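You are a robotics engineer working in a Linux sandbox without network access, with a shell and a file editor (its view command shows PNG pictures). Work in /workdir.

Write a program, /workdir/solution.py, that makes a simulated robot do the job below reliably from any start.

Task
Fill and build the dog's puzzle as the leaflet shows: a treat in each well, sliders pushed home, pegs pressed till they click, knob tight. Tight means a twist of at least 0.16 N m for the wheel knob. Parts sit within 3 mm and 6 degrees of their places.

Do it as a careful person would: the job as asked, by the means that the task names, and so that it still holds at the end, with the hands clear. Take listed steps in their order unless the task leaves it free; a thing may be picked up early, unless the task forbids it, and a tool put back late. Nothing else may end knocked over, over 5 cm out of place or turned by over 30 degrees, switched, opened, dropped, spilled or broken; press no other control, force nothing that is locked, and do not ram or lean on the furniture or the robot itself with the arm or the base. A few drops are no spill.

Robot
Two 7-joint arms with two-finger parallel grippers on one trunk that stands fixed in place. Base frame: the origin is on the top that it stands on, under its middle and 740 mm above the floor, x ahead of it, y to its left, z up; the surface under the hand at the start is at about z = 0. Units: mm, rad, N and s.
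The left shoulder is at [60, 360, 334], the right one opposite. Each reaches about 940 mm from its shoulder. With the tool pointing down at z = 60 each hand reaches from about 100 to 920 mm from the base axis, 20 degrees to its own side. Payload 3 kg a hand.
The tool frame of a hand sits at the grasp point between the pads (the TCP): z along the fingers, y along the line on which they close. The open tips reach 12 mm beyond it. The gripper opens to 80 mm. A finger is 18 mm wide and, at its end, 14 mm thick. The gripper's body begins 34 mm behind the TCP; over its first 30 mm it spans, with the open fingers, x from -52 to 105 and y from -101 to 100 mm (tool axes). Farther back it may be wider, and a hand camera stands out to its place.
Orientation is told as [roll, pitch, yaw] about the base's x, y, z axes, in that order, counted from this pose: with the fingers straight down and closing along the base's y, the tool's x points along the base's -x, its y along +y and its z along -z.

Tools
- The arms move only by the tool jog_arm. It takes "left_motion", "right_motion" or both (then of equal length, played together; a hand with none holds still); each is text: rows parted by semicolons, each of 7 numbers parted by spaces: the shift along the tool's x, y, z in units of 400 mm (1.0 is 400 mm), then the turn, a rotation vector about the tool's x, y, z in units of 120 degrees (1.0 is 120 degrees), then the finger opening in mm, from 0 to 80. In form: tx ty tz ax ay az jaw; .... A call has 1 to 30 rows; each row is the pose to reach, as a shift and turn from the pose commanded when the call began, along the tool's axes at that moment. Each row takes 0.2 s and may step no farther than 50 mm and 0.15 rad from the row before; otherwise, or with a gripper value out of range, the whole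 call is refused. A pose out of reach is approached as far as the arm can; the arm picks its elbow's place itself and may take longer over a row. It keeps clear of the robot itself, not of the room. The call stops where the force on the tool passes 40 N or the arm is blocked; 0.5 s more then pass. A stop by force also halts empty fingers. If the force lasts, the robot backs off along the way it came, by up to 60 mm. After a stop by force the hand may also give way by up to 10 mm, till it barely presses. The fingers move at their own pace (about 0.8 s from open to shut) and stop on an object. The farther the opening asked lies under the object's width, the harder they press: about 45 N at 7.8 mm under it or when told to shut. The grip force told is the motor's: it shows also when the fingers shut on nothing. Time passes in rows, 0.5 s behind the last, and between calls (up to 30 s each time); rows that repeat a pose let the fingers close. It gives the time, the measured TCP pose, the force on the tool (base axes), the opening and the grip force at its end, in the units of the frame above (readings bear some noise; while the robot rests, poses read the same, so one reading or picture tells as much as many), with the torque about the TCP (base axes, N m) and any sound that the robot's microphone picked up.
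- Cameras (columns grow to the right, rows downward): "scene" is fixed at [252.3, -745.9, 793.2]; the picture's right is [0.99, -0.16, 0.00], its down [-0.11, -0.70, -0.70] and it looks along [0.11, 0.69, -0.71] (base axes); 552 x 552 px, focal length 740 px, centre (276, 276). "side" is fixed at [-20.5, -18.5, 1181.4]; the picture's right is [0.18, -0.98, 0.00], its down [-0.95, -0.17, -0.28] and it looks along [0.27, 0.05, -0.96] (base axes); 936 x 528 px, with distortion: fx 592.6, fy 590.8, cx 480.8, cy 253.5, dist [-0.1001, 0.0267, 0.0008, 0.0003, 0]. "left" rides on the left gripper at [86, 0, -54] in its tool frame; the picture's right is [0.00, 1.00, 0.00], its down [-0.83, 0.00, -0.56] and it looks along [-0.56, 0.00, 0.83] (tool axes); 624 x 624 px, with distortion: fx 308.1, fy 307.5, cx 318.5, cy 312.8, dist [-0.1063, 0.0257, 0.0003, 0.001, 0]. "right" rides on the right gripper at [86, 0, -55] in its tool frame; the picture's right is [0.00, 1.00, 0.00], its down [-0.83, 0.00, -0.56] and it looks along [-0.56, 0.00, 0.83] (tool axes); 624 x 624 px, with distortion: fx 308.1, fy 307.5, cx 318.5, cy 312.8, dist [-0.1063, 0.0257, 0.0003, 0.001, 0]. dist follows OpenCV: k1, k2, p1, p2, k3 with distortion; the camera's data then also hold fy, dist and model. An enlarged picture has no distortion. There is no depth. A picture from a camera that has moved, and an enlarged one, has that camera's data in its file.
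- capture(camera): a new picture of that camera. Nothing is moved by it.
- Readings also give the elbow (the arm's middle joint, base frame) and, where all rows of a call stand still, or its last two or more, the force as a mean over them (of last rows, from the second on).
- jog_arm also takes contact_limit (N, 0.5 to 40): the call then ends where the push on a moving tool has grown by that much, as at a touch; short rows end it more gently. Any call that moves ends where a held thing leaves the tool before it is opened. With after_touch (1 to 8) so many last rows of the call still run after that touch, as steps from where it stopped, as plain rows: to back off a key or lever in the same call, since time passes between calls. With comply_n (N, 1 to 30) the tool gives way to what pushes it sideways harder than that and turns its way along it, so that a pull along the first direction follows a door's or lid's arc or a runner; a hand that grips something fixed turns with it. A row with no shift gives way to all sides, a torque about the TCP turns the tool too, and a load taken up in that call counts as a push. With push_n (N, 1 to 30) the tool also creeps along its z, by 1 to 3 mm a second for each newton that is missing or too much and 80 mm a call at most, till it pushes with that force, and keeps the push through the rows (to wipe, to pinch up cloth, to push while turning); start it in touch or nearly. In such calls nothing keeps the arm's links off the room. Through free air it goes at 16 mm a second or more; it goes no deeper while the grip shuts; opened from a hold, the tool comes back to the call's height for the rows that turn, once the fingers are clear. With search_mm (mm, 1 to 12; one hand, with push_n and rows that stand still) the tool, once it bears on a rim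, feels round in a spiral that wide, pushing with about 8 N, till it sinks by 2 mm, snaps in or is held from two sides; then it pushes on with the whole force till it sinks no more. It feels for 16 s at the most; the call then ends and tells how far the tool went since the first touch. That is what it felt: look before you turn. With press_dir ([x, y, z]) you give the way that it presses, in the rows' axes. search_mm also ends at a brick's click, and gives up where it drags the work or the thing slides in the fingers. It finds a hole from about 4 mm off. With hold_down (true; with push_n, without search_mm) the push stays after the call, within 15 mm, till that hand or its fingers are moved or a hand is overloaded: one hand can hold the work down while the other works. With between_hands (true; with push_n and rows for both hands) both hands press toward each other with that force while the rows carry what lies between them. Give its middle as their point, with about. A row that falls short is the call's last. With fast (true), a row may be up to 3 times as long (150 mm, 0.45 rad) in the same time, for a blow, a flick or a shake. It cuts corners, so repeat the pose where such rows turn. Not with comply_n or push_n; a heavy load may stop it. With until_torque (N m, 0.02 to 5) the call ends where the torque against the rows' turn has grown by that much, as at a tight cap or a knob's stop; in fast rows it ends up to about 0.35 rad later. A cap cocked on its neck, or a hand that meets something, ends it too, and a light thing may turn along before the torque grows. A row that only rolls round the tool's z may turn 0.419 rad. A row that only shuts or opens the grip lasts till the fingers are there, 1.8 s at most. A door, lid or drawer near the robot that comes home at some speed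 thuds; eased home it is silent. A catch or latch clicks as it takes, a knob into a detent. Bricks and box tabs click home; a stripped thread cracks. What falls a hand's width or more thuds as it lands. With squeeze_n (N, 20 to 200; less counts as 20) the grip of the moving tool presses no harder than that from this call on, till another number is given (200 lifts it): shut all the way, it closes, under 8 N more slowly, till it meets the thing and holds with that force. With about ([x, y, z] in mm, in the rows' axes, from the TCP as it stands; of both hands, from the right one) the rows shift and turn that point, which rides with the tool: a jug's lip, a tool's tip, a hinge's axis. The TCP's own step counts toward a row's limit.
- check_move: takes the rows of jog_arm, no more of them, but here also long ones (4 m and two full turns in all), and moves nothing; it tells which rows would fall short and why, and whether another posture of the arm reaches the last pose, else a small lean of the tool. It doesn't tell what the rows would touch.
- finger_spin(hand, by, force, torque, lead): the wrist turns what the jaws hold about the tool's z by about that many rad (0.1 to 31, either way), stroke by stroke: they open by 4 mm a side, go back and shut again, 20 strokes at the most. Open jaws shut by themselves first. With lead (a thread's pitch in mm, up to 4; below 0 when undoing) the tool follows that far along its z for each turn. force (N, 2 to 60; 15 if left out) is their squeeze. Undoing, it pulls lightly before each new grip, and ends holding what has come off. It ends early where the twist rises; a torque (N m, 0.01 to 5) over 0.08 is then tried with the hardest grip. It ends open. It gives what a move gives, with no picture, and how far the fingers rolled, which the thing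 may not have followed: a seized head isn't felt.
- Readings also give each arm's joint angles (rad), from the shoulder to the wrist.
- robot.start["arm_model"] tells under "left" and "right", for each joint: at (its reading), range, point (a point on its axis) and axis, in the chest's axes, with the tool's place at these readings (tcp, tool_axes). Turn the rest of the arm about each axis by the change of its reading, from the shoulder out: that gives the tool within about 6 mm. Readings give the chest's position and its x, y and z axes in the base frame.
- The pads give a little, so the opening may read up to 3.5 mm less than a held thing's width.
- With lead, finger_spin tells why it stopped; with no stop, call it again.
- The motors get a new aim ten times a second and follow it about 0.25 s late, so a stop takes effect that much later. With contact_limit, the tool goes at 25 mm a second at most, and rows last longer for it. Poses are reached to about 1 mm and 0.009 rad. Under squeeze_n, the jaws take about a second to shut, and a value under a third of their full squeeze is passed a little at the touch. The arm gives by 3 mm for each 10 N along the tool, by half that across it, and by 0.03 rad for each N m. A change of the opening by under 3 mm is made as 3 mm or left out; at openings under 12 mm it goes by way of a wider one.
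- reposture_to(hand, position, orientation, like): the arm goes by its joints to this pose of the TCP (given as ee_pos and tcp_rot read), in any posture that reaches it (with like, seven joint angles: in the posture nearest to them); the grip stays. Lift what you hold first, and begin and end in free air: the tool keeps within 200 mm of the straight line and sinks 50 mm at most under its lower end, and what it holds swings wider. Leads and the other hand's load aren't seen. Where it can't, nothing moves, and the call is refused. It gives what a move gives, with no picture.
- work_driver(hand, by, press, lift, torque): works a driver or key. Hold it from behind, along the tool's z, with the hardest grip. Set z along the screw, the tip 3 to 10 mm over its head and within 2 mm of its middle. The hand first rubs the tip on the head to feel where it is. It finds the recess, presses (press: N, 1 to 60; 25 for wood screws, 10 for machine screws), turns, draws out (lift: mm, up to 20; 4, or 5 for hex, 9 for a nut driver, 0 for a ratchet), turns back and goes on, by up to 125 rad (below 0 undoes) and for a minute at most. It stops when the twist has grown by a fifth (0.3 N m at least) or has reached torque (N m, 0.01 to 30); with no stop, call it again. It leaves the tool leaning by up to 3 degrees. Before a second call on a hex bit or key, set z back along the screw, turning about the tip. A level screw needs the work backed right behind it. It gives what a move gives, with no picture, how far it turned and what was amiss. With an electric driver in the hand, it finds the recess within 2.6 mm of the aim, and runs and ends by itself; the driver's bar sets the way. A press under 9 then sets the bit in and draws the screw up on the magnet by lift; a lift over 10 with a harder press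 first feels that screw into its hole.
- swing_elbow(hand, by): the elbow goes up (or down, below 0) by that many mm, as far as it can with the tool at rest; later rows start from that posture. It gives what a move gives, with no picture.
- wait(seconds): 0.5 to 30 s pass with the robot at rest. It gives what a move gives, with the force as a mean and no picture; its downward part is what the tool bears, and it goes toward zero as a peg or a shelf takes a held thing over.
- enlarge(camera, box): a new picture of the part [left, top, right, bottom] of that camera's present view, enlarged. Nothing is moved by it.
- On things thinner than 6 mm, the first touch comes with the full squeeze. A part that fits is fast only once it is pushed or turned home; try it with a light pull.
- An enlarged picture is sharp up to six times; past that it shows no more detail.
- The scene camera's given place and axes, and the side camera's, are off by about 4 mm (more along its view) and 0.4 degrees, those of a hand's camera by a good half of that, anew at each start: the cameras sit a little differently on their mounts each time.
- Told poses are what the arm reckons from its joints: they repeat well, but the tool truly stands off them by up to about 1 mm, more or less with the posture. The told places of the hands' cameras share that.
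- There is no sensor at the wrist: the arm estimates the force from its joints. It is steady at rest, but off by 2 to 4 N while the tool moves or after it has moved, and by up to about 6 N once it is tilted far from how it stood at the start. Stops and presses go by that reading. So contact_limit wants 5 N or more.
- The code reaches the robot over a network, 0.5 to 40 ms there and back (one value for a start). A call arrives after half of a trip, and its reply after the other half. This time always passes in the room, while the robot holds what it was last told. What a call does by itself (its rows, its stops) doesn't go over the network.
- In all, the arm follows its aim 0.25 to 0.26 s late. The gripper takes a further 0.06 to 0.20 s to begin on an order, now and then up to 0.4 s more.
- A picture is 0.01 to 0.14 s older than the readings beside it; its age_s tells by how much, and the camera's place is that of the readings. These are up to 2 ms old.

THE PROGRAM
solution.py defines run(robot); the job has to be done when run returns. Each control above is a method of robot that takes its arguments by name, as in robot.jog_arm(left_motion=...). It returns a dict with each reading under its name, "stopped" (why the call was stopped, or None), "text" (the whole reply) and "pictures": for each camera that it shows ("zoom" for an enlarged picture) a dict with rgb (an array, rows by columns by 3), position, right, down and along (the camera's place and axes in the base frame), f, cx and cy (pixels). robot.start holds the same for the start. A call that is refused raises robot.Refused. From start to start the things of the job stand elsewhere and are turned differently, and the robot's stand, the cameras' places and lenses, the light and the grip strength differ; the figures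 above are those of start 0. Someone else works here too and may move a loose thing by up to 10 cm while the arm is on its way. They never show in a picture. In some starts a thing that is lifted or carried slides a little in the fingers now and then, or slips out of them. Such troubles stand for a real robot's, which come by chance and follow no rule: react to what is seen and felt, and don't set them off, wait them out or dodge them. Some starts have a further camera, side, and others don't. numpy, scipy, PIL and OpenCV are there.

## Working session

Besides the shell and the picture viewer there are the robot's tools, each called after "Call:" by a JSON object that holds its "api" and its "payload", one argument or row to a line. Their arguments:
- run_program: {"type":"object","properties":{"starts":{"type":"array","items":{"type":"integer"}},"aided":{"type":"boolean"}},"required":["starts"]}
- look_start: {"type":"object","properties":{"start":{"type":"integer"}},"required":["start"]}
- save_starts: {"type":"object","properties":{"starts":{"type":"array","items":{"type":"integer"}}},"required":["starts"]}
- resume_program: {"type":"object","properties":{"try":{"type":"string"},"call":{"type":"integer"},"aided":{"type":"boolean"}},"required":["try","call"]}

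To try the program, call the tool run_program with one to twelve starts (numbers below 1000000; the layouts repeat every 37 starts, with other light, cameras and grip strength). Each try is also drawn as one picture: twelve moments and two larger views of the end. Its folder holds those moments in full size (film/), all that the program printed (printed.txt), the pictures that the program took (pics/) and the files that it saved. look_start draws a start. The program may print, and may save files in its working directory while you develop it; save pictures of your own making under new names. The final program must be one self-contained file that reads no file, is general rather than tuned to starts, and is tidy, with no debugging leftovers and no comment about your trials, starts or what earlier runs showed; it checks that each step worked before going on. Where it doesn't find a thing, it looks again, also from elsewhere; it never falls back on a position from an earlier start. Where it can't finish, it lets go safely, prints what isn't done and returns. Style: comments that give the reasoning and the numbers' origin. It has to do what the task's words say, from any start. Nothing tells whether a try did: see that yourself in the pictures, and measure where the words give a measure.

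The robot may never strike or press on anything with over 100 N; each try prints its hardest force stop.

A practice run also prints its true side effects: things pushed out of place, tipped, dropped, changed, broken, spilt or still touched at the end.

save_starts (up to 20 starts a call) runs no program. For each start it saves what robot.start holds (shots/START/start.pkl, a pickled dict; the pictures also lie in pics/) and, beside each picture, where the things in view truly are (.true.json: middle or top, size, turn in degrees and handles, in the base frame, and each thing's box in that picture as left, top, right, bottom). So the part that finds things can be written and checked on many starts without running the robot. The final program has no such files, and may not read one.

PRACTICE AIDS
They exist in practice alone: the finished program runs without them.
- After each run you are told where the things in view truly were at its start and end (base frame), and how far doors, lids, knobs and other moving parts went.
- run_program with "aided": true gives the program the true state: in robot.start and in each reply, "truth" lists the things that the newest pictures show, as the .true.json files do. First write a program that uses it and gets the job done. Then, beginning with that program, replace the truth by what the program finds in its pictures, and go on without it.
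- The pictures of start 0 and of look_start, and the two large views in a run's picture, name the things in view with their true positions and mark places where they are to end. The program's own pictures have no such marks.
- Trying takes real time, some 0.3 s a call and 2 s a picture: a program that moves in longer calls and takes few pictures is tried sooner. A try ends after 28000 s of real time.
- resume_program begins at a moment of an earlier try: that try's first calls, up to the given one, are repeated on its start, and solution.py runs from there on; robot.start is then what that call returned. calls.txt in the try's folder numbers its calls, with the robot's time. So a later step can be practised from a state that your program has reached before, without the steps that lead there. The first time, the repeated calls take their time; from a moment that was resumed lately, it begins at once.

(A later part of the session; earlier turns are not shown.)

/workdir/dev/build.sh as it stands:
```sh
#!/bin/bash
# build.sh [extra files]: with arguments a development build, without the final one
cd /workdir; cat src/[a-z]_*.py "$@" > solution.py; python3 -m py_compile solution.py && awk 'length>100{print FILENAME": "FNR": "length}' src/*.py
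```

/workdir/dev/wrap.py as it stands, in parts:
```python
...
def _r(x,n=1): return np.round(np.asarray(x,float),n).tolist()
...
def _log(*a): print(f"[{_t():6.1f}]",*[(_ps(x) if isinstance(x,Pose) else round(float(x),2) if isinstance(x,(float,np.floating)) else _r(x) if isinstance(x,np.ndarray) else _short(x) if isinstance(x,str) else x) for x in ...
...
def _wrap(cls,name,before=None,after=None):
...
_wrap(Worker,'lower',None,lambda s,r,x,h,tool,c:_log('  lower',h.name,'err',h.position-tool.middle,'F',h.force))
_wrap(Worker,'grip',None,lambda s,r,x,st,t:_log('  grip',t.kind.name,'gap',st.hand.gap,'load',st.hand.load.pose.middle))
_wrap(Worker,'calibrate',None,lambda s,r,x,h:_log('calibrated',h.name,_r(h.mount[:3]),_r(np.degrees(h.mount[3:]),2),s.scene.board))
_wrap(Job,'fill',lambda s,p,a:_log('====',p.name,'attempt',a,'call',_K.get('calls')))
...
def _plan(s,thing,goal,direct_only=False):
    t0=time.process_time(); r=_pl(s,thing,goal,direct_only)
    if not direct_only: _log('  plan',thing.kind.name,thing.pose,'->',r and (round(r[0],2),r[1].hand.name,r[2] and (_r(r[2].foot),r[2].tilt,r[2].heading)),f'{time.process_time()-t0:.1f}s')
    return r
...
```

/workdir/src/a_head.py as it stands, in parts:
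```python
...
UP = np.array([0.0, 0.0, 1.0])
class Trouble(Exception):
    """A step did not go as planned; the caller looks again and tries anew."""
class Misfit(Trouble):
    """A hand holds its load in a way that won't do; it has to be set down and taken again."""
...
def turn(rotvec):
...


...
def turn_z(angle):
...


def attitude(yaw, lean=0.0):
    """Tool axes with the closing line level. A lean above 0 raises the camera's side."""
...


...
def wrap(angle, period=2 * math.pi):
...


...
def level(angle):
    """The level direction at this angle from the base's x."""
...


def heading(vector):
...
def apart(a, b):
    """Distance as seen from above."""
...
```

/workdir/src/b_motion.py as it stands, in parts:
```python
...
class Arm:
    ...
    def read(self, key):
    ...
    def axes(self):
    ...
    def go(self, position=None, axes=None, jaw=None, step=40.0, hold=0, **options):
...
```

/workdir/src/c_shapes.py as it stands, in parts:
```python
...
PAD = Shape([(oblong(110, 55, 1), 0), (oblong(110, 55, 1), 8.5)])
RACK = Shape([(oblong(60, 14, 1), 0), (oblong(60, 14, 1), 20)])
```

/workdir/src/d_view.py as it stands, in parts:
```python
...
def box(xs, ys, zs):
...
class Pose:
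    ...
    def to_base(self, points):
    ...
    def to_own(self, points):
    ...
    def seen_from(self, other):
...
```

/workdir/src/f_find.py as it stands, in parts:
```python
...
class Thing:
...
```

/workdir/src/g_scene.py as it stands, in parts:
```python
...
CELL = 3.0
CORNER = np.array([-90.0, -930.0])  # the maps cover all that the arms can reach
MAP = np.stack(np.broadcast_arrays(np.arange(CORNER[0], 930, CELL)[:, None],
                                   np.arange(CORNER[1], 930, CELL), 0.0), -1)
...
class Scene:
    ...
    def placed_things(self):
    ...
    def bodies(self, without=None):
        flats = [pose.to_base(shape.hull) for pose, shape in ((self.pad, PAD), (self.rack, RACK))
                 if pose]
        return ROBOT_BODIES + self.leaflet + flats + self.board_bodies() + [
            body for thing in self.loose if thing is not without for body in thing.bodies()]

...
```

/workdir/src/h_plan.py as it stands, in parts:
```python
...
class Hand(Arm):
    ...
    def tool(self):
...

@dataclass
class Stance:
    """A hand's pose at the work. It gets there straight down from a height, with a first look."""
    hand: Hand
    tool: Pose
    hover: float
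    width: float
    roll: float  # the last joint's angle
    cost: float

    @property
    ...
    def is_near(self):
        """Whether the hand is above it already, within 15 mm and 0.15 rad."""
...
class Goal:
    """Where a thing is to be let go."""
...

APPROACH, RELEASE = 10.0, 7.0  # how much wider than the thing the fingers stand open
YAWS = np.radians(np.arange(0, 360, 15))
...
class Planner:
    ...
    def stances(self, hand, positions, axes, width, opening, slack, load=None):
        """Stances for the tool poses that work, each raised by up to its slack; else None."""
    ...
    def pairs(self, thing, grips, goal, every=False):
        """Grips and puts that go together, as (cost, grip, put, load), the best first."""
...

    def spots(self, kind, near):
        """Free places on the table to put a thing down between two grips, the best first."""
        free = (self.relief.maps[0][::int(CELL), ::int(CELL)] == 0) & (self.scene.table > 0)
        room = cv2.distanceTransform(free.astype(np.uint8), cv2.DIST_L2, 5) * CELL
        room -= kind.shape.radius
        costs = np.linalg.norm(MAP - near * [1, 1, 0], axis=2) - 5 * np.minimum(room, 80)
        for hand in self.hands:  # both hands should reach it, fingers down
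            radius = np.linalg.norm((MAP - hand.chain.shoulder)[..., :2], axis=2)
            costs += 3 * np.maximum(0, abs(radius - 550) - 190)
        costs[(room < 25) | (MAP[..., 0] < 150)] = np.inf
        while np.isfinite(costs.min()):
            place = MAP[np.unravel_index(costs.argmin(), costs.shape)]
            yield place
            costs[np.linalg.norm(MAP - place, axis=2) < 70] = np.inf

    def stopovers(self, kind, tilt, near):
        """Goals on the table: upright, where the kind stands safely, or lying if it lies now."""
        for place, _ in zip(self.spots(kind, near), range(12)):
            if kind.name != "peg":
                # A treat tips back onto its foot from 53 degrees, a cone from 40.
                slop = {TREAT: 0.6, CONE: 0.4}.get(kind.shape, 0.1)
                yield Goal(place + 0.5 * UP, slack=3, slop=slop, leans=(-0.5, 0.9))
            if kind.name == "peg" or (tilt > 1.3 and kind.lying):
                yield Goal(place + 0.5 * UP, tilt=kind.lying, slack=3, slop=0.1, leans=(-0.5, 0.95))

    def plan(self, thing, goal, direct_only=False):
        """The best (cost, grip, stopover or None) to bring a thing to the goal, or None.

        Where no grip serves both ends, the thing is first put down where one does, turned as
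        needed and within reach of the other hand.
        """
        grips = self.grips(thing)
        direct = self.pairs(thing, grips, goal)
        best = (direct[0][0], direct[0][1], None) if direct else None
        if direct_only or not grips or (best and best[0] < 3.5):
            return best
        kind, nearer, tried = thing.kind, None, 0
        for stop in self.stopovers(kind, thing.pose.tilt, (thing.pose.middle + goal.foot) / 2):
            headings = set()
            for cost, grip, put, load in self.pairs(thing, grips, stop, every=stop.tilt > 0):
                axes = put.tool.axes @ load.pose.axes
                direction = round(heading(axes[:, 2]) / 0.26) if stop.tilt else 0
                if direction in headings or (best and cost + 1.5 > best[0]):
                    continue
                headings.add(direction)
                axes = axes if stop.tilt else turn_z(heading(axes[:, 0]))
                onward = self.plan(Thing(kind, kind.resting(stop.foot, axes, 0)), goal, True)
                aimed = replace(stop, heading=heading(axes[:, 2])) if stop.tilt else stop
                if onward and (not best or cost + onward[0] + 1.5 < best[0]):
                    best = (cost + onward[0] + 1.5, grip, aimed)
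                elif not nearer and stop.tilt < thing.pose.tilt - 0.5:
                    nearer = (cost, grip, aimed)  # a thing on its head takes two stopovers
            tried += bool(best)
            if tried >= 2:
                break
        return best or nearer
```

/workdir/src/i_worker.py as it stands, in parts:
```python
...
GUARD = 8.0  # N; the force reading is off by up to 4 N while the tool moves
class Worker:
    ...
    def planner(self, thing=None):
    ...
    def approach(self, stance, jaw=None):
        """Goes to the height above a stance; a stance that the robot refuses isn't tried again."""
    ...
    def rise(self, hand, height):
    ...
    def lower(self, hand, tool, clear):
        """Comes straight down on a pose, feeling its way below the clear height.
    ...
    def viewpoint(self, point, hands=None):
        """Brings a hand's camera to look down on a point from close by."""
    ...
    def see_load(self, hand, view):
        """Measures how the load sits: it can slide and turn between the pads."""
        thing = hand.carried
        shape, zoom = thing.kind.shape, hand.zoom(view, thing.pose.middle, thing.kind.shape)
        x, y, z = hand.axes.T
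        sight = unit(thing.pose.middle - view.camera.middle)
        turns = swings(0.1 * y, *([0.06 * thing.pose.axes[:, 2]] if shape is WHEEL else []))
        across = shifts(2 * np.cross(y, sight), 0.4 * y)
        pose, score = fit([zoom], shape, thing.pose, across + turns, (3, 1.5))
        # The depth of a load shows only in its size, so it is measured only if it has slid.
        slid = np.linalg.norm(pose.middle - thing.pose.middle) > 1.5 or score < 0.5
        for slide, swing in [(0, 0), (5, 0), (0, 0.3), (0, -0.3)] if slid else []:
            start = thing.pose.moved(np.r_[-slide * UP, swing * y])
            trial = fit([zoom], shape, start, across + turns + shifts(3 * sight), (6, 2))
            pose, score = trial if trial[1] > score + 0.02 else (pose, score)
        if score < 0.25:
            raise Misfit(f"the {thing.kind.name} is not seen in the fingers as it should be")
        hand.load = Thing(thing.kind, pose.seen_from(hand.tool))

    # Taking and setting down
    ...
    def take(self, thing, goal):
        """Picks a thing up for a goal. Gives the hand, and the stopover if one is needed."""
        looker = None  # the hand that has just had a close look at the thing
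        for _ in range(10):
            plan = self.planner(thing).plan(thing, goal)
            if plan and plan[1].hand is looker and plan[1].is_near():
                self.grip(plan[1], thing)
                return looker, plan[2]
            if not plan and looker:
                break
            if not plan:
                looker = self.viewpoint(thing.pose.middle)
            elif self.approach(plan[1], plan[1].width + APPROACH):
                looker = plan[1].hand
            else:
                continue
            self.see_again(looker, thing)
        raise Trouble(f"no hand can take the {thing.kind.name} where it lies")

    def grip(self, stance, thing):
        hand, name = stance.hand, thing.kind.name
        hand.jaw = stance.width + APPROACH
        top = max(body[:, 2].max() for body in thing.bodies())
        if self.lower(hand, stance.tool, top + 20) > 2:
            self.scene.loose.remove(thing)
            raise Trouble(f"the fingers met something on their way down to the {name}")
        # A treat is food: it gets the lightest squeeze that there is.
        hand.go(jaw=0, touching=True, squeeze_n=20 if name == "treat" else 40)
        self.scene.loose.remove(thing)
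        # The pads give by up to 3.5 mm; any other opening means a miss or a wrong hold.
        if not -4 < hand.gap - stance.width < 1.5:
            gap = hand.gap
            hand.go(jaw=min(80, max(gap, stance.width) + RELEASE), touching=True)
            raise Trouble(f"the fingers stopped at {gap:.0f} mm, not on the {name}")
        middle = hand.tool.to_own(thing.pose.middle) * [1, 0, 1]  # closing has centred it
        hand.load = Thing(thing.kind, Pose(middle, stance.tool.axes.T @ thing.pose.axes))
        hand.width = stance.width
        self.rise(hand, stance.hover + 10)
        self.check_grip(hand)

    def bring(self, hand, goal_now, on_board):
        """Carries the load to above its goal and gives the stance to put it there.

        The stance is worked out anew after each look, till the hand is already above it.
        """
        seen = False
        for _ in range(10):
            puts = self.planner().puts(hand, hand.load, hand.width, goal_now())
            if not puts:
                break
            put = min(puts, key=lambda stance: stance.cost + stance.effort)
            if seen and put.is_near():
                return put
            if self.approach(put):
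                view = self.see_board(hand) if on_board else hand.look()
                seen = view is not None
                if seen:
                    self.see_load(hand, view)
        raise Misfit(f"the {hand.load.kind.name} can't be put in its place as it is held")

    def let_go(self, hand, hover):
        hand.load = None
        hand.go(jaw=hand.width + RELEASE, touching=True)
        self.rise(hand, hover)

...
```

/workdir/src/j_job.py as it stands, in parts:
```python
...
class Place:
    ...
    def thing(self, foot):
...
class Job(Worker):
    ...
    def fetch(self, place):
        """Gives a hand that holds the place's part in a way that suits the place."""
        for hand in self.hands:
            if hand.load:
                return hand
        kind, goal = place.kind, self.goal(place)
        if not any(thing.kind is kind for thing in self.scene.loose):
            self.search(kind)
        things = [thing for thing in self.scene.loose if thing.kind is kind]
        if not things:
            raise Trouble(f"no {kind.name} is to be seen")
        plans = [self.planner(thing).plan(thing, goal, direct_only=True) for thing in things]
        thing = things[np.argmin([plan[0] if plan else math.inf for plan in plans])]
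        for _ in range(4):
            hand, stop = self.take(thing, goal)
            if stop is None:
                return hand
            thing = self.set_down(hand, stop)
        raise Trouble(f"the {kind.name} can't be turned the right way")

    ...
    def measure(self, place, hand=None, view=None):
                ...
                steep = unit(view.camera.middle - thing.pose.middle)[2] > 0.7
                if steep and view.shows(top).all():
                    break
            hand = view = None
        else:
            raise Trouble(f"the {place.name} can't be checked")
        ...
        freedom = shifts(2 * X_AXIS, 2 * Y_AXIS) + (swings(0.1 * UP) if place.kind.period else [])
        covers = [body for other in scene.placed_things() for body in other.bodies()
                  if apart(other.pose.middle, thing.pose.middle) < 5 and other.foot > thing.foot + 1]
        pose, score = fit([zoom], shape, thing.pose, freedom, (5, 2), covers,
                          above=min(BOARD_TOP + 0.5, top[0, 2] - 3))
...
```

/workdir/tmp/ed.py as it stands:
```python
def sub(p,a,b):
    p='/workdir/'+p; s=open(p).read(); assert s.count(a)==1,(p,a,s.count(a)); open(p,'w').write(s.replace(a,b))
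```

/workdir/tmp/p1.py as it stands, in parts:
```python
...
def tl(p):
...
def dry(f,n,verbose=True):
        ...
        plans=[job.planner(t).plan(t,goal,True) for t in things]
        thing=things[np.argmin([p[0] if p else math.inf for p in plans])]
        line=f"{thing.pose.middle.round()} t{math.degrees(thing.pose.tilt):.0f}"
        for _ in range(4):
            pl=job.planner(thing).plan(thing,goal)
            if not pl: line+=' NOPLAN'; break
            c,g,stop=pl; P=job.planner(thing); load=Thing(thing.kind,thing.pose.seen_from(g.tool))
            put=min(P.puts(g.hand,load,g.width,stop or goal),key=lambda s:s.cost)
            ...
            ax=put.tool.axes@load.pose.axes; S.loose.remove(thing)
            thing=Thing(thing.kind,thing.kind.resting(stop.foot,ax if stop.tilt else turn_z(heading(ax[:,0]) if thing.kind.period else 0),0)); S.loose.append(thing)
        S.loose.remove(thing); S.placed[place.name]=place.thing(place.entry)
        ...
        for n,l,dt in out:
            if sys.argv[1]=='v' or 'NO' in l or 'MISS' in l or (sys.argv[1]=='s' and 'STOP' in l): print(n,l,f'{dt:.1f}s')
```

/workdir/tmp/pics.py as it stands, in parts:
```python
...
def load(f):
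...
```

View /workdir/tmp/m1.png

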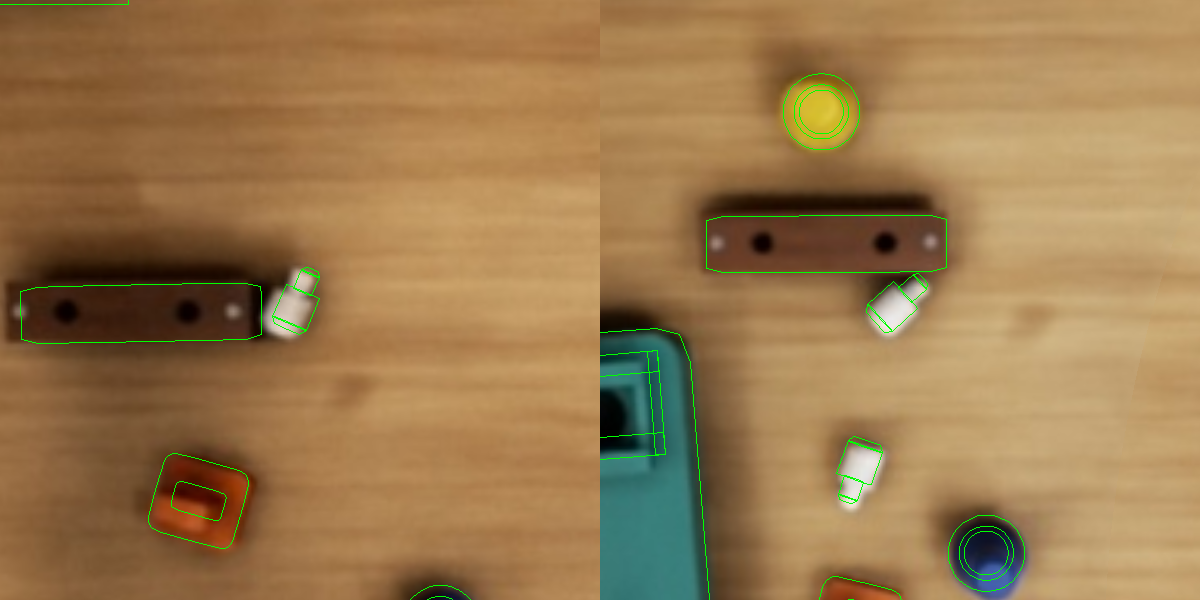

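```bash
cd /workdir/tmp; python3 - <<'E'
from ed import sub
p='src/g_scene.py'
sub(p,'''        flats = [pose.to_base(shape.hull) for pose, shape in ((self.pad, PAD), (self.rack, RACK))
                 if pose]
''','''        flats = [pose.to_base(box(*zip(shape.hull.min(0), shape.hull.max(0))))
                 for pose, shape in ((self.pad, PAD), (self.rack, RACK)) if pose]
''')
p='src/h_plan.py'
sub(p,'''APPROACH, RELEASE = 10.0''','''@dataclass
class Plan:
    """How a thing is taken: for its goal, for a stopover, or just to be pulled clear."""
    cost: float
    grip: Stance
    stop: Goal = None
    pull: np.ndarray = None


APPROACH, RELEASE = 10.0''')
sub(p,'''    def spots(self, kind, near):
        """Free places on the table to put a thing down between two grips, the best first."""
        free = (self.relief.maps[0][::int(CELL), ::int(CELL)] == 0) & (self.scene.table > 0)
        room = cv2.distanceTransform(free.astype(np.uint8), cv2.DIST_L2, 5) * CELL
        room -= kind.shape.radius
''','''    def room(self, floor):
        """On the map, how far it is to the table's edge or to anything higher than the floor."""
        free = (self.relief.maps[0][::int(CELL), ::int(CELL)] <= floor) & (self.scene.table > 0)
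        return cv2.distanceTransform(free.astype(np.uint8), cv2.DIST_L2, 5) * CELL

    def pull(self, thing):
        """The plan to pinch a hemmed-in thing any way round and slide it into the open."""
        middle = np.array([*thing.pose.middle[:2], thing.foot + 15])  # tips 3 mm off the floor
        paths = np.array([np.outer([0, 10, 20, 30, 40], level(angle)) for angle in YAWS])
        cells = np.moveaxis((middle + paths)[..., :2] - CORNER, -1, 0) / CELL
        room = ndimage.map_coordinates(self.room(thing.foot + 1.5), cells, order=1)
        path = paths[room.sum(1).argmax()]
        low = np.vstack([body[body[:, 2] < middle[2] + 10] for body in thing.bodies()]) - middle
        plans = []
        for yaw in YAWS:
            across = low @ level(yaw + math.pi / 2)
            centre = middle + (across.min() + across.max()) / 2 * level(yaw + math.pi / 2)
            # The pads are 18 mm wide, so they still hold it when set 5 mm to one side.
            starts = centre + np.outer([0, -5, 5], level(yaw))
            positions = (starts[:, None] + path).reshape(-1, 3)
            for hand in self.hands:
                found = self.stances(hand, positions, [attitude(yaw)] * len(positions),
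                                     np.ptp(across), np.ptp(across) + RELEASE, 1.0)
                for k in range(len(starts)):
                    way = found[k * len(path):(k + 1) * len(path)]
                    if all(way):
                        cost = max(stance.cost for stance in way) + way[0].effort + 0.3 * (k > 0)
                        plans.append(Plan(cost, way[0], pull=path[-1]))
        return min(plans, key=lambda plan: plan.cost, default=None)

    def spots(self, kind, near):
        """Free places on the table to put a thing down between two grips, the best first."""
        room = self.room(0) - kind.shape.radius
''')
sub(p,'''"""The best (cost, grip, stopover or None) to bring a thing to the goal, or None.''','''"""The best plan to bring a thing to the goal, or None.''')
sub(p,'''        best = (direct[0][0], direct[0][1], None) if direct else None
        if direct_only or not grips or (best and best[0] < 3.5):''','''        best = Plan(*direct[0][:2]) if direct else None
        if direct_only or not grips or (best and best.cost < 3.5):''')
sub(p,"cost + 1.5 > best[0])","cost + 1.5 > best.cost)")
sub(p,'''cost + onward[0] + 1.5 < best[0]):
                    best = (cost + onward[0] + 1.5, grip, aimed)''','''cost + onward.cost + 1.5 < best.cost):
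                    best = Plan(cost + onward.cost + 1.5, grip, aimed)''')
sub(p,"nearer = (cost, grip, aimed)","nearer = Plan(cost, grip, aimed)")
p='src/i_worker.py'
sub(p,'''            plan = self.planner(thing).plan(thing, goal)
            if plan and plan[1].hand is looker and plan[1].is_near():
                self.grip(plan[1], thing)
                return looker, plan[2]
            if not plan and looker:
                break
            if not plan:
                looker = self.viewpoint(thing.pose.middle)
            elif self.approach(plan[1], plan[1].width + APPROACH):
                looker = plan[1].hand
            else:
                continue
''','''            planner = self.planner(thing)
            plan = planner.plan(thing, goal) or planner.pull(thing)
            if not plan:
                if looker:
                    break
                looker = self.viewpoint(thing.pose.middle)
            elif plan.grip.hand is not looker or not plan.grip.is_near():
                if not self.approach(plan.grip, plan.grip.width + APPROACH):
                    continue
                looker = plan.grip.hand
            elif plan.pull is not None:
                self.pull_clear(plan, thing)
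            else:
                self.grip(plan.grip, thing)
                return looker, plan.stop
''')
sub(p,'''    def grip(self, stance, thing):
        hand, name = stance.hand, thing.kind.name
        hand.jaw = stance.width + APPROACH
        top = max(body[:, 2].max() for body in thing.bodies())
        if self.lower(hand, stance.tool, top + 20) > 2:
            self.scene.loose.remove(thing)
            raise Trouble(f"the fingers met something on their way down to the {name}")
        # A treat is food: it gets the lightest squeeze that there is.
        hand.go(jaw=0, touching=True, squeeze_n=20 if name == "treat" else 40)
        self.scene.loose.remove(thing)
''','''    def pinch(self, stance, thing, spare):
        """Comes down round a thing, this much wider than it, and shuts the fingers."""
        hand, name = stance.hand, thing.kind.name
        hand.jaw, hand.width = min(80, stance.width + spare), stance.width
        top = max(body[:, 2].max() for body in thing.bodies())
        self.scene.loose.remove(thing)
        if self.lower(hand, stance.tool, top + 20) > 2:
            raise Trouble(f"the fingers met something on their way down to the {name}")
        # A treat is food: it gets the lightest squeeze that there is.
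        hand.go(jaw=0, touching=True, squeeze_n=20 if name == "treat" else 40)

    def pull_clear(self, plan, thing):
        hand = plan.grip.hand
        self.pinch(plan.grip, thing, RELEASE)
        start = hand.position
        hand.go(hand.aim + plan.pull + 0.5 * UP, step=5, touching=True, contact_limit=GUARD)
        thing.pose.middle = thing.pose.middle + (hand.position - start) * [1, 1, 0]
        self.scene.loose.append(thing)
        self.let_go(hand, plan.grip.hover)

    def grip(self, stance, thing):
        hand, name = stance.hand, thing.kind.name
        self.pinch(stance, thing, APPROACH)
''')
sub(p,'''        hand.width = stance.width
        self.rise(hand, stance.hover + 10)''','''        self.rise(hand, stance.hover + 10)''')
sub(p,"hand.go(jaw=hand.width + RELEASE, touching=True)","hand.go(jaw=min(80, hand.width + RELEASE), touching=True)")
sub(p,"self.approach(plan.grip, plan.grip.width + APPROACH)","self.approach(plan.grip, min(80, plan.grip.width + APPROACH))")
sub('src/j_job.py',"[plan[0] if plan else","[plan.cost if plan else")
sub('src/j_job.py','''        covers = [body for other in scene.placed_things() for body in other.bodies()
                  if apart(other.pose.middle, thing.pose.middle) < 5 and other.foot > thing.foot + 1]''','''        covers = [body for other in scene.placed_things() for body in other.bodies()
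                  if apart(other.pose.middle, thing.pose.middle) < 5
                  and other.foot > thing.foot + 1]''')
sub('dev/wrap.py',"r and (round(r[0],2),r[1].hand.name,r[2] and (_r(r[2].foot),r[2].tilt,r[2].heading))","r and (round(r.cost,2),r.grip.hand.name,r.stop and (_r(r.stop.foot),r.stop.tilt,r.stop.heading))")
sub('dev/wrap.py',"_wrap(Worker,'calibrate'","_wrap(Worker,'pull_clear',lambda s,p,t:_log('  PULL',t.kind.name,p.pull))\n_wrap(Worker,'calibrate'")
sub('tmp/p1.py',"[p[0] if p else","[p.cost if p else")
sub('tmp/p1.py','''            pl=job.planner(thing).plan(thing,goal)
            if not pl: line+=' NOPLAN'; break
            c,g,stop=pl;''','''            pl=job.planner(thing).plan(thing,goal) or job.planner(thing).pull(thing)
            if not pl: line+=' NOPLAN'; break
            if pl.pull is not None:
                line+=f" [PULL {pl.cost:.1f} {pl.grip.hand.name[0]} {tl(pl.grip.tool)} w{pl.grip.width:.0f} {pl.pull.round()}]"; thing.pose.middle=thing.pose.middle+pl.pull; continue
            c,g,stop=pl.cost,pl.grip,pl.stop;''')
sub('tmp/p1.py',"'STOP' in l)","('STOP' in l or 'PULL' in l))")
E
python3 p1.py s 018_start9 018_start17 018_start20; cd ..; dev/build.sh dev/wrap.py
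```

```text
== 018_start9 15s 0 stops
treat 8 [279. 434.   8.] t0 NOPLAN 0.2s
second peg [ 483. -162.   18.] t90 [PULL 0.4 l z24 y-90 l-0 w34 [ -0. -40.   0.]] [2.3 r z24 y157 l55 c1.5 > z57 y120 l-35 c0.7] then r z71 y30 l-0 c0.0 0.5s
== 018_start17 17s 3 stops
treat 8 [ 523. -172.   11.] t87 [6.3 l z19 y-38 l-0 c0.5 > z19 y150 l3 c0.1 STOP [327.  33.] lying] [4.1 r z16 y150 l42 c1.0 > z47 y-135 l-48 c2.9] 2.0s
first peg [ 449. -367.    9.] t90 [PULL 0.8 r z15 y-0 l-0 w31 [-35. -20.   0.]] [6.6 r z15 y-48 l-0 c0.8 > z16 y75 l-0 c0.0 STOP [ 510. -117.] lying] [4.3 r z21 y75 l-28 c3.0 > z56 y-0 l62 c1.1] then l z71 y-45 l-0 c0.0 1.8s
second peg [ 363. -345.    9.] t90 [4.4 l z15 y-19 l-0 c0.4 > z16 y45 l-0 c0.0 STOP [330.  33.] lying] [2.4 r z16 y45 l42 c1.2 > z57 y-90 l-48 c1.1] then l z71 y-75 l-0 c0.0 1.2s
== 018_start20 11s 2 stops
treat 3 [343.  48.  12.] t98 [7.2 r z17 y-172 l-28 c1.2 > z22 y-0 l52 c2.1 STOP [426.  39.]] [2.3 l z17 y-30 l-0 c0.2 > z47 y-120 l-0 c2.1] 1.8s
treat 4 [283.  58.   8.] t0 NOPLAN 0.3s
treat 5 [ 186. -569.   12.] t34 NOPLAN 0.4s
treat 6 [ 207. -572.   11.] t29 NOPLAN 0.3s
treat 7 [ 184. -584.   11.] t91 NOPLAN 0.3s
treat 8 [ 209. -585.   18.] t163 NOPLAN 0.4s
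second slider MISSING 0.0s
first peg [ 100. -169.    9.] t90 [4.0 l z15 y-140 l-0 c0.3 > z16 y-90 l-0 c0.0 STOP [417.  39.] lying] [2.2 l z16 y90 l42 c1.2 > z57 y-90 l-48 c0.9] then l z71 y-45 l-0 c0.0 1.3s
second peg [ 469. -156.   18.] t90 [PULL 0.2 l z24 y-15 l-0 w32 [ 0. 40.  0.]] [PULL 0.2 l z24 y-15 l-0 w32 [ -0. -40.   0.]] [PULL 0.2 l z24 y-15 l-0 w32 [ 0. 40.  0.]] [PULL 0.2 l z24 y-15 l-0 w32 [ -0. -40.   0.]] then l z71 y-45 l-0 c0.0 0.8s
```

```bash
cd /workdir/tmp; python3 - <<'E'
from ed import sub
import re
p='src/h_plan.py'
s=open('/workdir/'+p).read()
a=s.index('    def room(self, floor):'); b=s.index('        costs = np.linalg.norm(MAP - near')
s=s[:a]+'''    def spots(self, kind, near):
        """Free places on the table to put a thing down between two grips, the best first."""
        free = (self.relief.maps[0][::int(CELL), ::int(CELL)] == 0) & (self.scene.table > 0)
        room = cv2.distanceTransform(free.astype(np.uint8), cv2.DIST_L2, 5) * CELL
        room -= kind.shape.radius
'''+s[b:]
s=s.rstrip()+'''

    def rescue(self, thing):
        """The plan to pinch a hemmed-in thing any way round and set it down in the open."""
        middle = np.array([*thing.pose.middle[:2], thing.foot + 15])  # tips 3 mm off the floor
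        low = np.vstack([body[body[:, 2] < middle[2] + 10] for body in thing.bodies()]) - middle
        grips = []
        for yaw in YAWS + heading(thing.pose.axes[:, 2]):
            along, across = (low @ turn_z(yaw)).T[:2]
            # The pinch is safest where the two pads first touch at points that face each other.
            one, other = (along[abs(across - end) < 0.7] for end in (across.min(), across.max()))
            skew = max(0, one.min() - other.max(), other.min() - one.max())
            # The pads are 18 mm wide, so they still hold when set 5 mm to one side.
            offsets = box((0, -5, 5), ((across.min() + across.max()) / 2,), (0,))
            for hand in self.hands:
                found = self.stances(hand, middle + offsets @ turn_z(-yaw), [attitude(yaw)] * 3,
                                     np.ptp(across), np.ptp(across) + APPROACH, 1.0)
                grips += [replace(stance, cost=stance.cost + stance.effort + skew / 8 + 0.3 * off)
                          for stance, off in zip(found, (0, 1, 1)) if stance]
        grips.sort(key=lambda stance: stance.cost)
        for place in self.spots(thing.kind, thing.pose.middle):
            stop = Goal(place + 0.5 * UP, slack=3, slop=math.pi, leans=(0, 0))
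            for cost, grip, _, _ in self.pairs(thing, grips, stop):
                return Plan(cost, grip, stop, square=False)
        return None
'''
open('/workdir/'+p,'w').write(s)
sub(p,'''    """How a thing is taken: for its goal, for a stopover, or just to be pulled clear."""''','''    """How a thing is taken, for its goal or for a stopover."""''')
sub(p,"    pull: np.ndarray = None\n","    square: bool = True  # whether the pads meet it squarely, at a width that is known\n")
sub(p,'''        while np.isfinite(costs.min()):
            place = MAP[np.unravel_index(costs.argmin(), costs.shape)]
            yield place
''','''        for _ in range(12):
            if np.isinf(costs.min()):
                return
            place = MAP[np.unravel_index(costs.argmin(), costs.shape)]
            yield place
''')
sub(p,"for place, _ in zip(self.spots(kind, near), range(12)):","for place in self.spots(kind, near):")
p='src/i_worker.py'
s=open('/workdir/'+p).read()
a=s.index('    def pinch(self, stance'); b=s.index('        middle = hand.tool.to_own(thing.pose.middle)')
s=s[:a]+'''    def grip(self, plan, thing):
        stance, hand, name = plan.grip, plan.grip.hand, thing.kind.name
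        hand.jaw = min(80, stance.width + APPROACH)
        top = max(body[:, 2].max() for body in thing.bodies())
        self.scene.loose.remove(thing)
        if self.lower(hand, stance.tool, top + 20) > 2:
            raise Trouble(f"the fingers met something on their way down to the {name}")
        # A treat is food: it gets the lightest squeeze that there is.
        hand.go(jaw=0, touching=True, squeeze_n=20 if name == "treat" else 40)
        gap = hand.gap
        hand.width = max(gap, stance.width)
        # The pads give by up to 3.5 mm; any other opening means a miss or a wrong hold.
        if not (-4 < gap - stance.width < 1.5 if plan.square else gap > 10):
            self.let_go(hand, stance.hover)
            raise Trouble(f"the fingers stopped at {gap:.0f} mm, not on the {name}")
'''+s[b:]
open('/workdir/'+p,'w').write(s)
sub(p,"planner.pull(thing)","planner.rescue(thing)")
sub(p,'''            elif plan.pull is not None:
                self.pull_clear(plan, thing)
            else:
                self.grip(plan.grip, thing)
''','''            else:
                self.grip(plan, thing)
''')
sub(p,'''        """Measures how the load sits: it can slide and turn between the pads."""''','''        """Measures how the load sits, as it can slide and turn. Tells whether it was seen."""''')
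sub(p,'''        if score < 0.25:
            raise Misfit(f"the {thing.kind.name} is not seen in the fingers as it should be")
        hand.load = Thing(thing.kind, pose.seen_from(hand.tool))
''','''        if score > 0.25:
            hand.load = Thing(thing.kind, pose.seen_from(hand.tool))
        return score > 0.25
''')
sub(p,'''                if seen:
                    self.see_load(hand, view)
''','''                if seen and not self.see_load(hand, view) and on_board:
                    break
''')
sub('dev/wrap.py',"_wrap(Worker,'pull_clear',lambda s,p,t:_log('  PULL',t.kind.name,p.pull))\n","")
sub('dev/wrap.py',"lambda s,r,x,st,t:_log('  grip',t.kind.name,'gap',st.hand.gap,'load',st.hand.load.pose.middle)","lambda s,r,x,p,t:_log('  grip',t.kind.name,'gap',p.grip.hand.gap,'load',p.grip.hand.load.pose.middle,'' if p.square else 'RESCUE')")
sub('tmp/p1.py',".pull(thing)",".rescue(thing)")
sub('tmp/p1.py','''            if pl.pull is not None:
                line+=f" [PULL {pl.cost:.1f} {pl.grip.hand.name[0]} {tl(pl.grip.tool)} w{pl.grip.width:.0f} {pl.pull.round()}]"; thing.pose.middle=thing.pose.middle+pl.pull; continue
''','''            if not pl.square: line+=f" PULL w{pl.grip.width:.0f}"
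''')
sub('tmp/p1.py',"ax if stop.tilt else","ax if stop.tilt or not pl.square else")
E
python3 p1.py s 018_start9 018_start17 018_start20 | grep PULL; cd ..; dev/build.sh dev/wrap.py
```

```text
second peg [ 483. -162.   18.] t90 PULL w32 [4.7 l z24 y-113 l-0 c1.1 > z16 y-0 l-0 c3.6 STOP [ 483. -234.]] [2.4 r z16 y-90 l50 c1.4 > z57 y-105 l-40 c0.9] then r z71 y30 l-0 c0.0 0.5s
first peg [ 449. -367.    9.] t90 PULL w33 [6.8 r z15 y12 l-0 c2.1 > z16 y-0 l-0 c4.7 STOP [ 516. -189.]] [5.9 l z15 y-60 l-0 c0.4 > z16 y-45 l-0 c0.0 STOP [510. -96.] lying] [4.0 l z21 y-45 l-28 c2.8 > z56 y-0 l62 c1.1] then l z71 y-45 l-0 c0.0 1.9s
second peg [ 469. -156.   18.] t90 PULL w32 [3.1 l z24 y-160 l-0 c2.2 > z16 y-0 l-0 c0.9 STOP [453.  27.]] [4.1 r z15 y90 l-0 c0.2 > z16 y105 l-0 c0.0 STOP [417.  90.] lying] [2.3 r z16 y105 l-28 c1.0 > z56 y-75 l62 c1.2] then l z71 y-45 l-0 c0.0 2.9s
```

Call:
{"api": "run_program", "payload": {
  "starts": [0,2,9,17],
  "aided": true
}}

```text
start 0: the program ran to its end; ended at 331 s after 401 calls; force stops 0; side effects: none; picture: runs/019_start0/film.png
truly, at the start (base frame, mm): puzzle board middle [388.0, 20.0, 37.0], turned -90.0 degrees; round dog treat middle [565.0, 263.0, 8.0], turned 44.0 degrees; round dog treat middle [369.0, 200.0, 11.0], turned -3.0 degrees; round dog treat middle [570.0, 72.0, 8.0], turned 163.0 degrees; round dog treat middle [138.0, 262.0, 8.0], turned -97.0 degrees; round dog treat middle [184.0, 343.0, 8.0], turned -36.0 degrees; round dog treat middle [479.0, 378.0, 8.0], turned -174.0 degrees; round dog treat middle [214.0, 102.0, 8.0], turned 12.0 degrees; round dog treat middle [234.0, 54.0, 8.0], turned 79.0 degrees; window wheel middle [479.0, 261.0, 11.0], turned -86.0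 degrees; wheel collar middle [575.0, 531.0, 5.0], turned -65.0 degrees; puzzle slider middle [537.0, -69.0, 14.0], turned -169.0 degrees; puzzle slider middle [378.0, -194.0, 14.0], turned 78.0 degrees; red cone middle [555.0, -332.0, 21.0], turned 95.0 degrees; yellow cone middle [538.0, -207.0, 21.0], turned 9.0 degrees; blue cone middle [296.0, -319.0, 21.0], turned 71.0 degrees
truly, at the end (base frame, mm): puzzle board middle [388.0, 20.0, 37.0], turned -90.0 degrees; round dog treat middle [460.0, 21.0, 16.0], turned 29.0 degrees; round dog treat middle [173.0, 15.0, 8.0], turned 153.0 degrees; round dog treat middle [411.0, 49.0, 16.0], turned 135.0 degrees; round dog treat middle [451.0, -98.0, 16.0], turned -125.0 degrees; round dog treat middle [325.0, 76.0, 16.0], turned 69.0 degrees; round dog treat middle [323.0, 21.0, 16.0], turned 77.0 degrees; round dog treat middle [450.0, 139.0, 16.0], turned 42.0 degrees; round dog treat middle [414.0, -5.0, 16.0], turned -12.0 degrees; window wheel middle [479.0, 261.0, 11.0], turned -86.0 degrees; wheel collar middle [575.0, 531.0, 5.0], turned -65.0 degrees; puzzle slider middle [537.0, -69.0, 14.0], turned -169.0 degrees; puzzle slider middle [378.0, -194.0, 14.0], turned 78.0 degrees; red cone middle [555.0, -332.0, 21.0], turned 95.0 degrees; yellow cone middle [538.0, -207.0, 21.0], turned 9.0 degrees; blue cone middle [296.0, -319.0, 21.0], turned 71.0 degrees
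treat 1: the treat slipped out of the fingers
treat 7: the treat can't be put in its place as it is held
the right hand was stopped on its way: stopped in row 9 (right hand): the held thing left the tool; the commanded pose is now the measured one
treat 7: the treat can't be put in its place as it is held
the treat slipped out of the fingers
treat 7: the treat can't be put in its place as it is held
treat 8: the treat can't be put in its place as it is held
treat 8: it found no way there; nothing moved
treat 8: it found no way there; nothing moved
treat 8: it found no way there; nothing moved
treat 8: it found no way there; nothing moved
treat 8: it found no way there; nothing moved
treat 8: it found no way there; nothing moved
treat 8: it found no way there; nothing moved
Giving up: treat 8 failed 8 times
Not done: treat 8, wheel, collar, knob, first slider, second slider, first peg, second peg, red cone, yellow cone, blue cone
 t 331.2

start 2: the program ran to its end; ended at 697 s after 557 calls; force stops 0; side effects: none; picture: runs/019_start2/film.png
truly, at the start (base frame, mm): puzzle board middle [355.0, -122.0, 37.0], turned -87.0 degrees; round dog treat middle [513.0, 141.0, 17.0], turned -33.0 degrees; round dog treat middle [141.0, 116.0, 8.0], turned 117.0 degrees; round dog treat middle [173.0, -66.0, 8.0], turned -64.0 degrees; round dog treat middle [367.0, 288.0, 8.0], turned -101.0 degrees; round dog treat middle [487.0, 209.0, 8.0], turned 98.0 degrees; round dog treat middle [85.0, -117.0, 8.0], turned -19.0 degrees; round dog treat middle [383.0, 219.0, 8.0], turned 44.0 degrees; round dog treat middle [157.0, -165.0, 8.0], turned -150.0 degrees; window wheel middle [416.0, 116.0, 11.0], turned -91.0 degrees; wheel collar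 middle [511.0, 147.0, 5.0], turned -124.0 degrees; puzzle slider middle [205.0, -342.0, 14.0], turned 92.0 degrees; puzzle slider middle [504.0, -481.0, 14.0], turned -121.0 degrees; red cone middle [489.0, -339.0, 21.0], turned 93.0 degrees; yellow cone middle [340.0, -516.0, 21.0], turned -112.0 degrees; blue cone middle [402.0, -491.0, 21.0], turned -10.0 degrees
truly, at the end (base frame, mm): puzzle board middle [354.0, -123.0, 37.0], turned -87.0 degrees; round dog treat middle [424.0, -118.0, 16.0], turned -19.0 degrees; round dog treat middle [292.0, -182.0, 16.0], turned 101.0 degrees; round dog treat middle [408.0, -2.0, 16.0], turned -147.0 degrees; round dog treat middle [378.0, -149.0, 16.0], turned 97.0 degrees; round dog treat middle [287.0, -70.0, 16.0], turned 25.0 degrees; round dog treat middle [289.0, -126.0, 16.0], turned -1.0 degrees; window wheel middle [394.0, -120.0, 42.0], turned -87.0 degrees; wheel collar middle [393.0, -121.0, 58.0], turned -155.0 degrees; puzzle slider middle [423.0, -238.0, 45.0], turned 93.0 degrees; puzzle slider middle [410.0, -2.0, 45.0], turned -87.0 degrees; red cone middle [287.0, -72.0, 45.0], turned 62.0 degrees; yellow cone middle [289.0, -127.0, 45.0], turned -21.0 degrees; blue cone middle [292.0, -180.0, 45.0], turned -9.0 degrees; wheel knob middle [394.0, -121.0, 72.0], turned -170.0 degrees; stop peg middle [352.0, -241.0, 36.0], turned -52.0 degrees
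first peg: the peg stays 44 mm above its seat
first peg: it found no way there; nothing moved
The puzzle is filled and built.
 t 697.3

start 9: the program ran to its end; ended at 668 s after 546 calls; force stops 1, the hardest at 40 N; side effects: none; picture: runs/019_start9/film.png
truly, at the start (base frame, mm): puzzle board middle [326.0, 163.0, 37.0], turned 179.0 degrees; round dog treat middle [281.0, 431.0, 16.0], turned -79.0 degrees; round dog treat middle [405.0, 619.0, 8.0], turned 10.0 degrees; round dog treat middle [393.0, 501.0, 8.0], turned -24.0 degrees; round dog treat middle [425.0, 705.0, 8.0], turned 89.0 degrees; round dog treat middle [561.0, 399.0, 8.0], turned 117.0 degrees; round dog treat middle [546.0, 286.0, 8.0], turned -52.0 degrees; round dog treat middle [595.0, 140.0, 8.0], turned 172.0 degrees; round dog treat middle [362.0, 387.0, 11.0], turned 176.0 degrees; window wheel middle [463.0, 415.0, 11.0], turned -93.0 degrees; wheel collar middle [555.0, 636.0, 5.0], turned 129.0 degrees; puzzle slider middle [382.0, -109.0, 14.0], turned 164.0 degrees; puzzle slider middle [172.0, -220.0, 14.0], turned 122.0 degrees; red cone middle [272.0, -136.0, 21.0], turned -176.0 degrees; yellow cone middle [232.0, -52.0, 21.0], turned -51.0 degrees; blue cone middle [320.0, -230.0, 21.0], turned 39.0 degrees
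truly, at the end (base frame, mm): puzzle board middle [323.0, 163.0, 37.0], turned 178.0 degrees; round dog treat middle [325.0, 227.0, 16.0], turned -94.0 degrees; round dog treat middle [321.0, 93.0, 16.0], turned -81.0 degrees; round dog treat middle [379.0, 226.0, 16.0], turned -100.0 degrees; round dog treat middle [349.0, 137.0, 16.0], turned 103.0 degrees; round dog treat middle [203.0, 104.0, 16.0], turned 55.0 degrees; round dog treat middle [439.0, 98.0, 16.0], turned -85.0 degrees; round dog treat middle [294.0, 140.0, 16.0], turned 170.0 degrees; round dog treat middle [273.0, 227.0, 16.0], turned 77.0 degrees; window wheel middle [322.0, 124.0, 42.0], turned -180.0 degrees; wheel collar middle [322.0, 123.0, 58.0], turned 69.0 degrees; puzzle slider middle [439.0, 97.0, 45.0], turned 178.0 degrees; puzzle slider middle [203.0, 104.0, 45.0], turned -2.0 degrees; red cone middle [378.0, 226.0, 45.0], turned -117.0 degrees; yellow cone middle [324.0, 227.0, 45.0], turned -37.0 degrees; blue cone middle [270.0, 228.0, 45.0], turned 69.0 degrees
treat 5: the treat can't be put in its place as it is held
treat 5: no hand can take the treat where it lies
treat 8: the treat stays 58 mm above its seat
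The puzzle is filled and built.
 t 667.5

start 17: the program ran to its end; ended at 463 s after 585 calls; force stops 0; side effects: puzzle knob is still touched; picture: runs/019_start17/film.png
truly, at the start (base frame, mm): puzzle board middle [274.0, -168.0, 37.0], turned -176.0 degrees; round dog treat middle [202.0, 368.0, 8.0], turned -2.0 degrees; round dog treat middle [316.0, 363.0, 8.0], turned -34.0 degrees; round dog treat middle [538.0, 334.0, 8.0], turned 88.0 degrees; round dog treat middle [351.0, 49.0, 8.0], turned 118.0 degrees; round dog treat middle [356.0, 430.0, 8.0], turned 153.0 degrees; round dog treat middle [179.0, 300.0, 16.0], turned -162.0 degrees; round dog treat middle [395.0, 163.0, 11.0], turned 21.0 degrees; round dog treat middle [220.0, 94.0, 11.0], turned -179.0 degrees; window wheel middle [467.0, 56.0, 11.0], turned -95.0 degrees; wheel collar middle [401.0, 145.0, 5.0], turned -117.0 degrees; puzzle slider middle [284.0, -344.0, 14.0], turned -104.0 degrees; puzzle slider middle [512.0, -157.0, 14.0], turned 156.0 degrees; red cone middle [652.0, -383.0, 21.0], turned 137.0 degrees; yellow cone middle [543.0, -328.0, 21.0], turned -6.0 degrees; blue cone middle [321.0, -410.0, 21.0], turned 156.0 degrees
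truly, at the end (base frame, mm): puzzle board middle [274.0, -168.0, 37.0], turned -176.0 degrees; round dog treat middle [162.0, -238.0, 16.0], turned 18.0 degrees; round dog treat middle [278.0, -234.0, 16.0], turned 32.0 degrees; round dog treat middle [299.0, -192.0, 16.0], turned 180.0 degrees; round dog treat middle [251.0, -195.0, 16.0], turned 116.0 degrees; round dog treat middle [216.0, -113.0, 16.0], turned -35.0 degrees; round dog treat middle [268.0, -102.0, 16.0], turned -92.0 degrees; round dog treat middle [321.0, -100.0, 19.0], turned 98.0 degrees; window wheel middle [277.0, -209.0, 42.0], turned -176.0 degrees; wheel collar middle [277.0, -208.0, 58.0], turned -111.0 degrees; puzzle slider middle [284.0, -344.0, 14.0], turned -104.0 degrees; puzzle slider middle [512.0, -157.0, 14.0], turned 156.0 degrees; red cone middle [652.0, -383.0, 21.0], turned 137.0 degrees; yellow cone middle [543.0, -328.0, 21.0], turned -6.0 degrees; blue cone middle [321.0, -410.0, 21.0], turned 156.0 degrees; wheel knob middle [321.0, 689.0, 342.0], turned -135.0 degrees
treat 8: the treat is no longer where it was seen
treat 8: the treat is no longer where it was seen
wheel: the wheel stays 42 mm above its seat
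collar: the collar can't be put in its place as it is held
collar: the collar can't be put in its place as it is held
the collar can't be put in its place as it is held
collar: the collar can't be put in its place as it is held
knob: the knob can't be put in its place as it is held
knob: the knob sits 1.8 mm off the wrist's axis
knob: the knob sits 1.7 mm off the wrist's axis
knob: the knob can't be put in its place as it is held
knob: the knob sits 1.8 mm off the wrist's axis
knob: the knob can't be put in its place as it is held
the knob can't be put in its place as it is held
knob: the knob can't be put in its place as it is held
the knob can't be put in its place as it is held
knob: the knob can't be put in its place as it is held
there is no place to set the knob down
Giving up: knob failed 8 times
there is no place to set the knob down
Not done: knob, first slider, second slider, first peg, second peg, red cone, yellow cone, blue cone
 t 462.8
```

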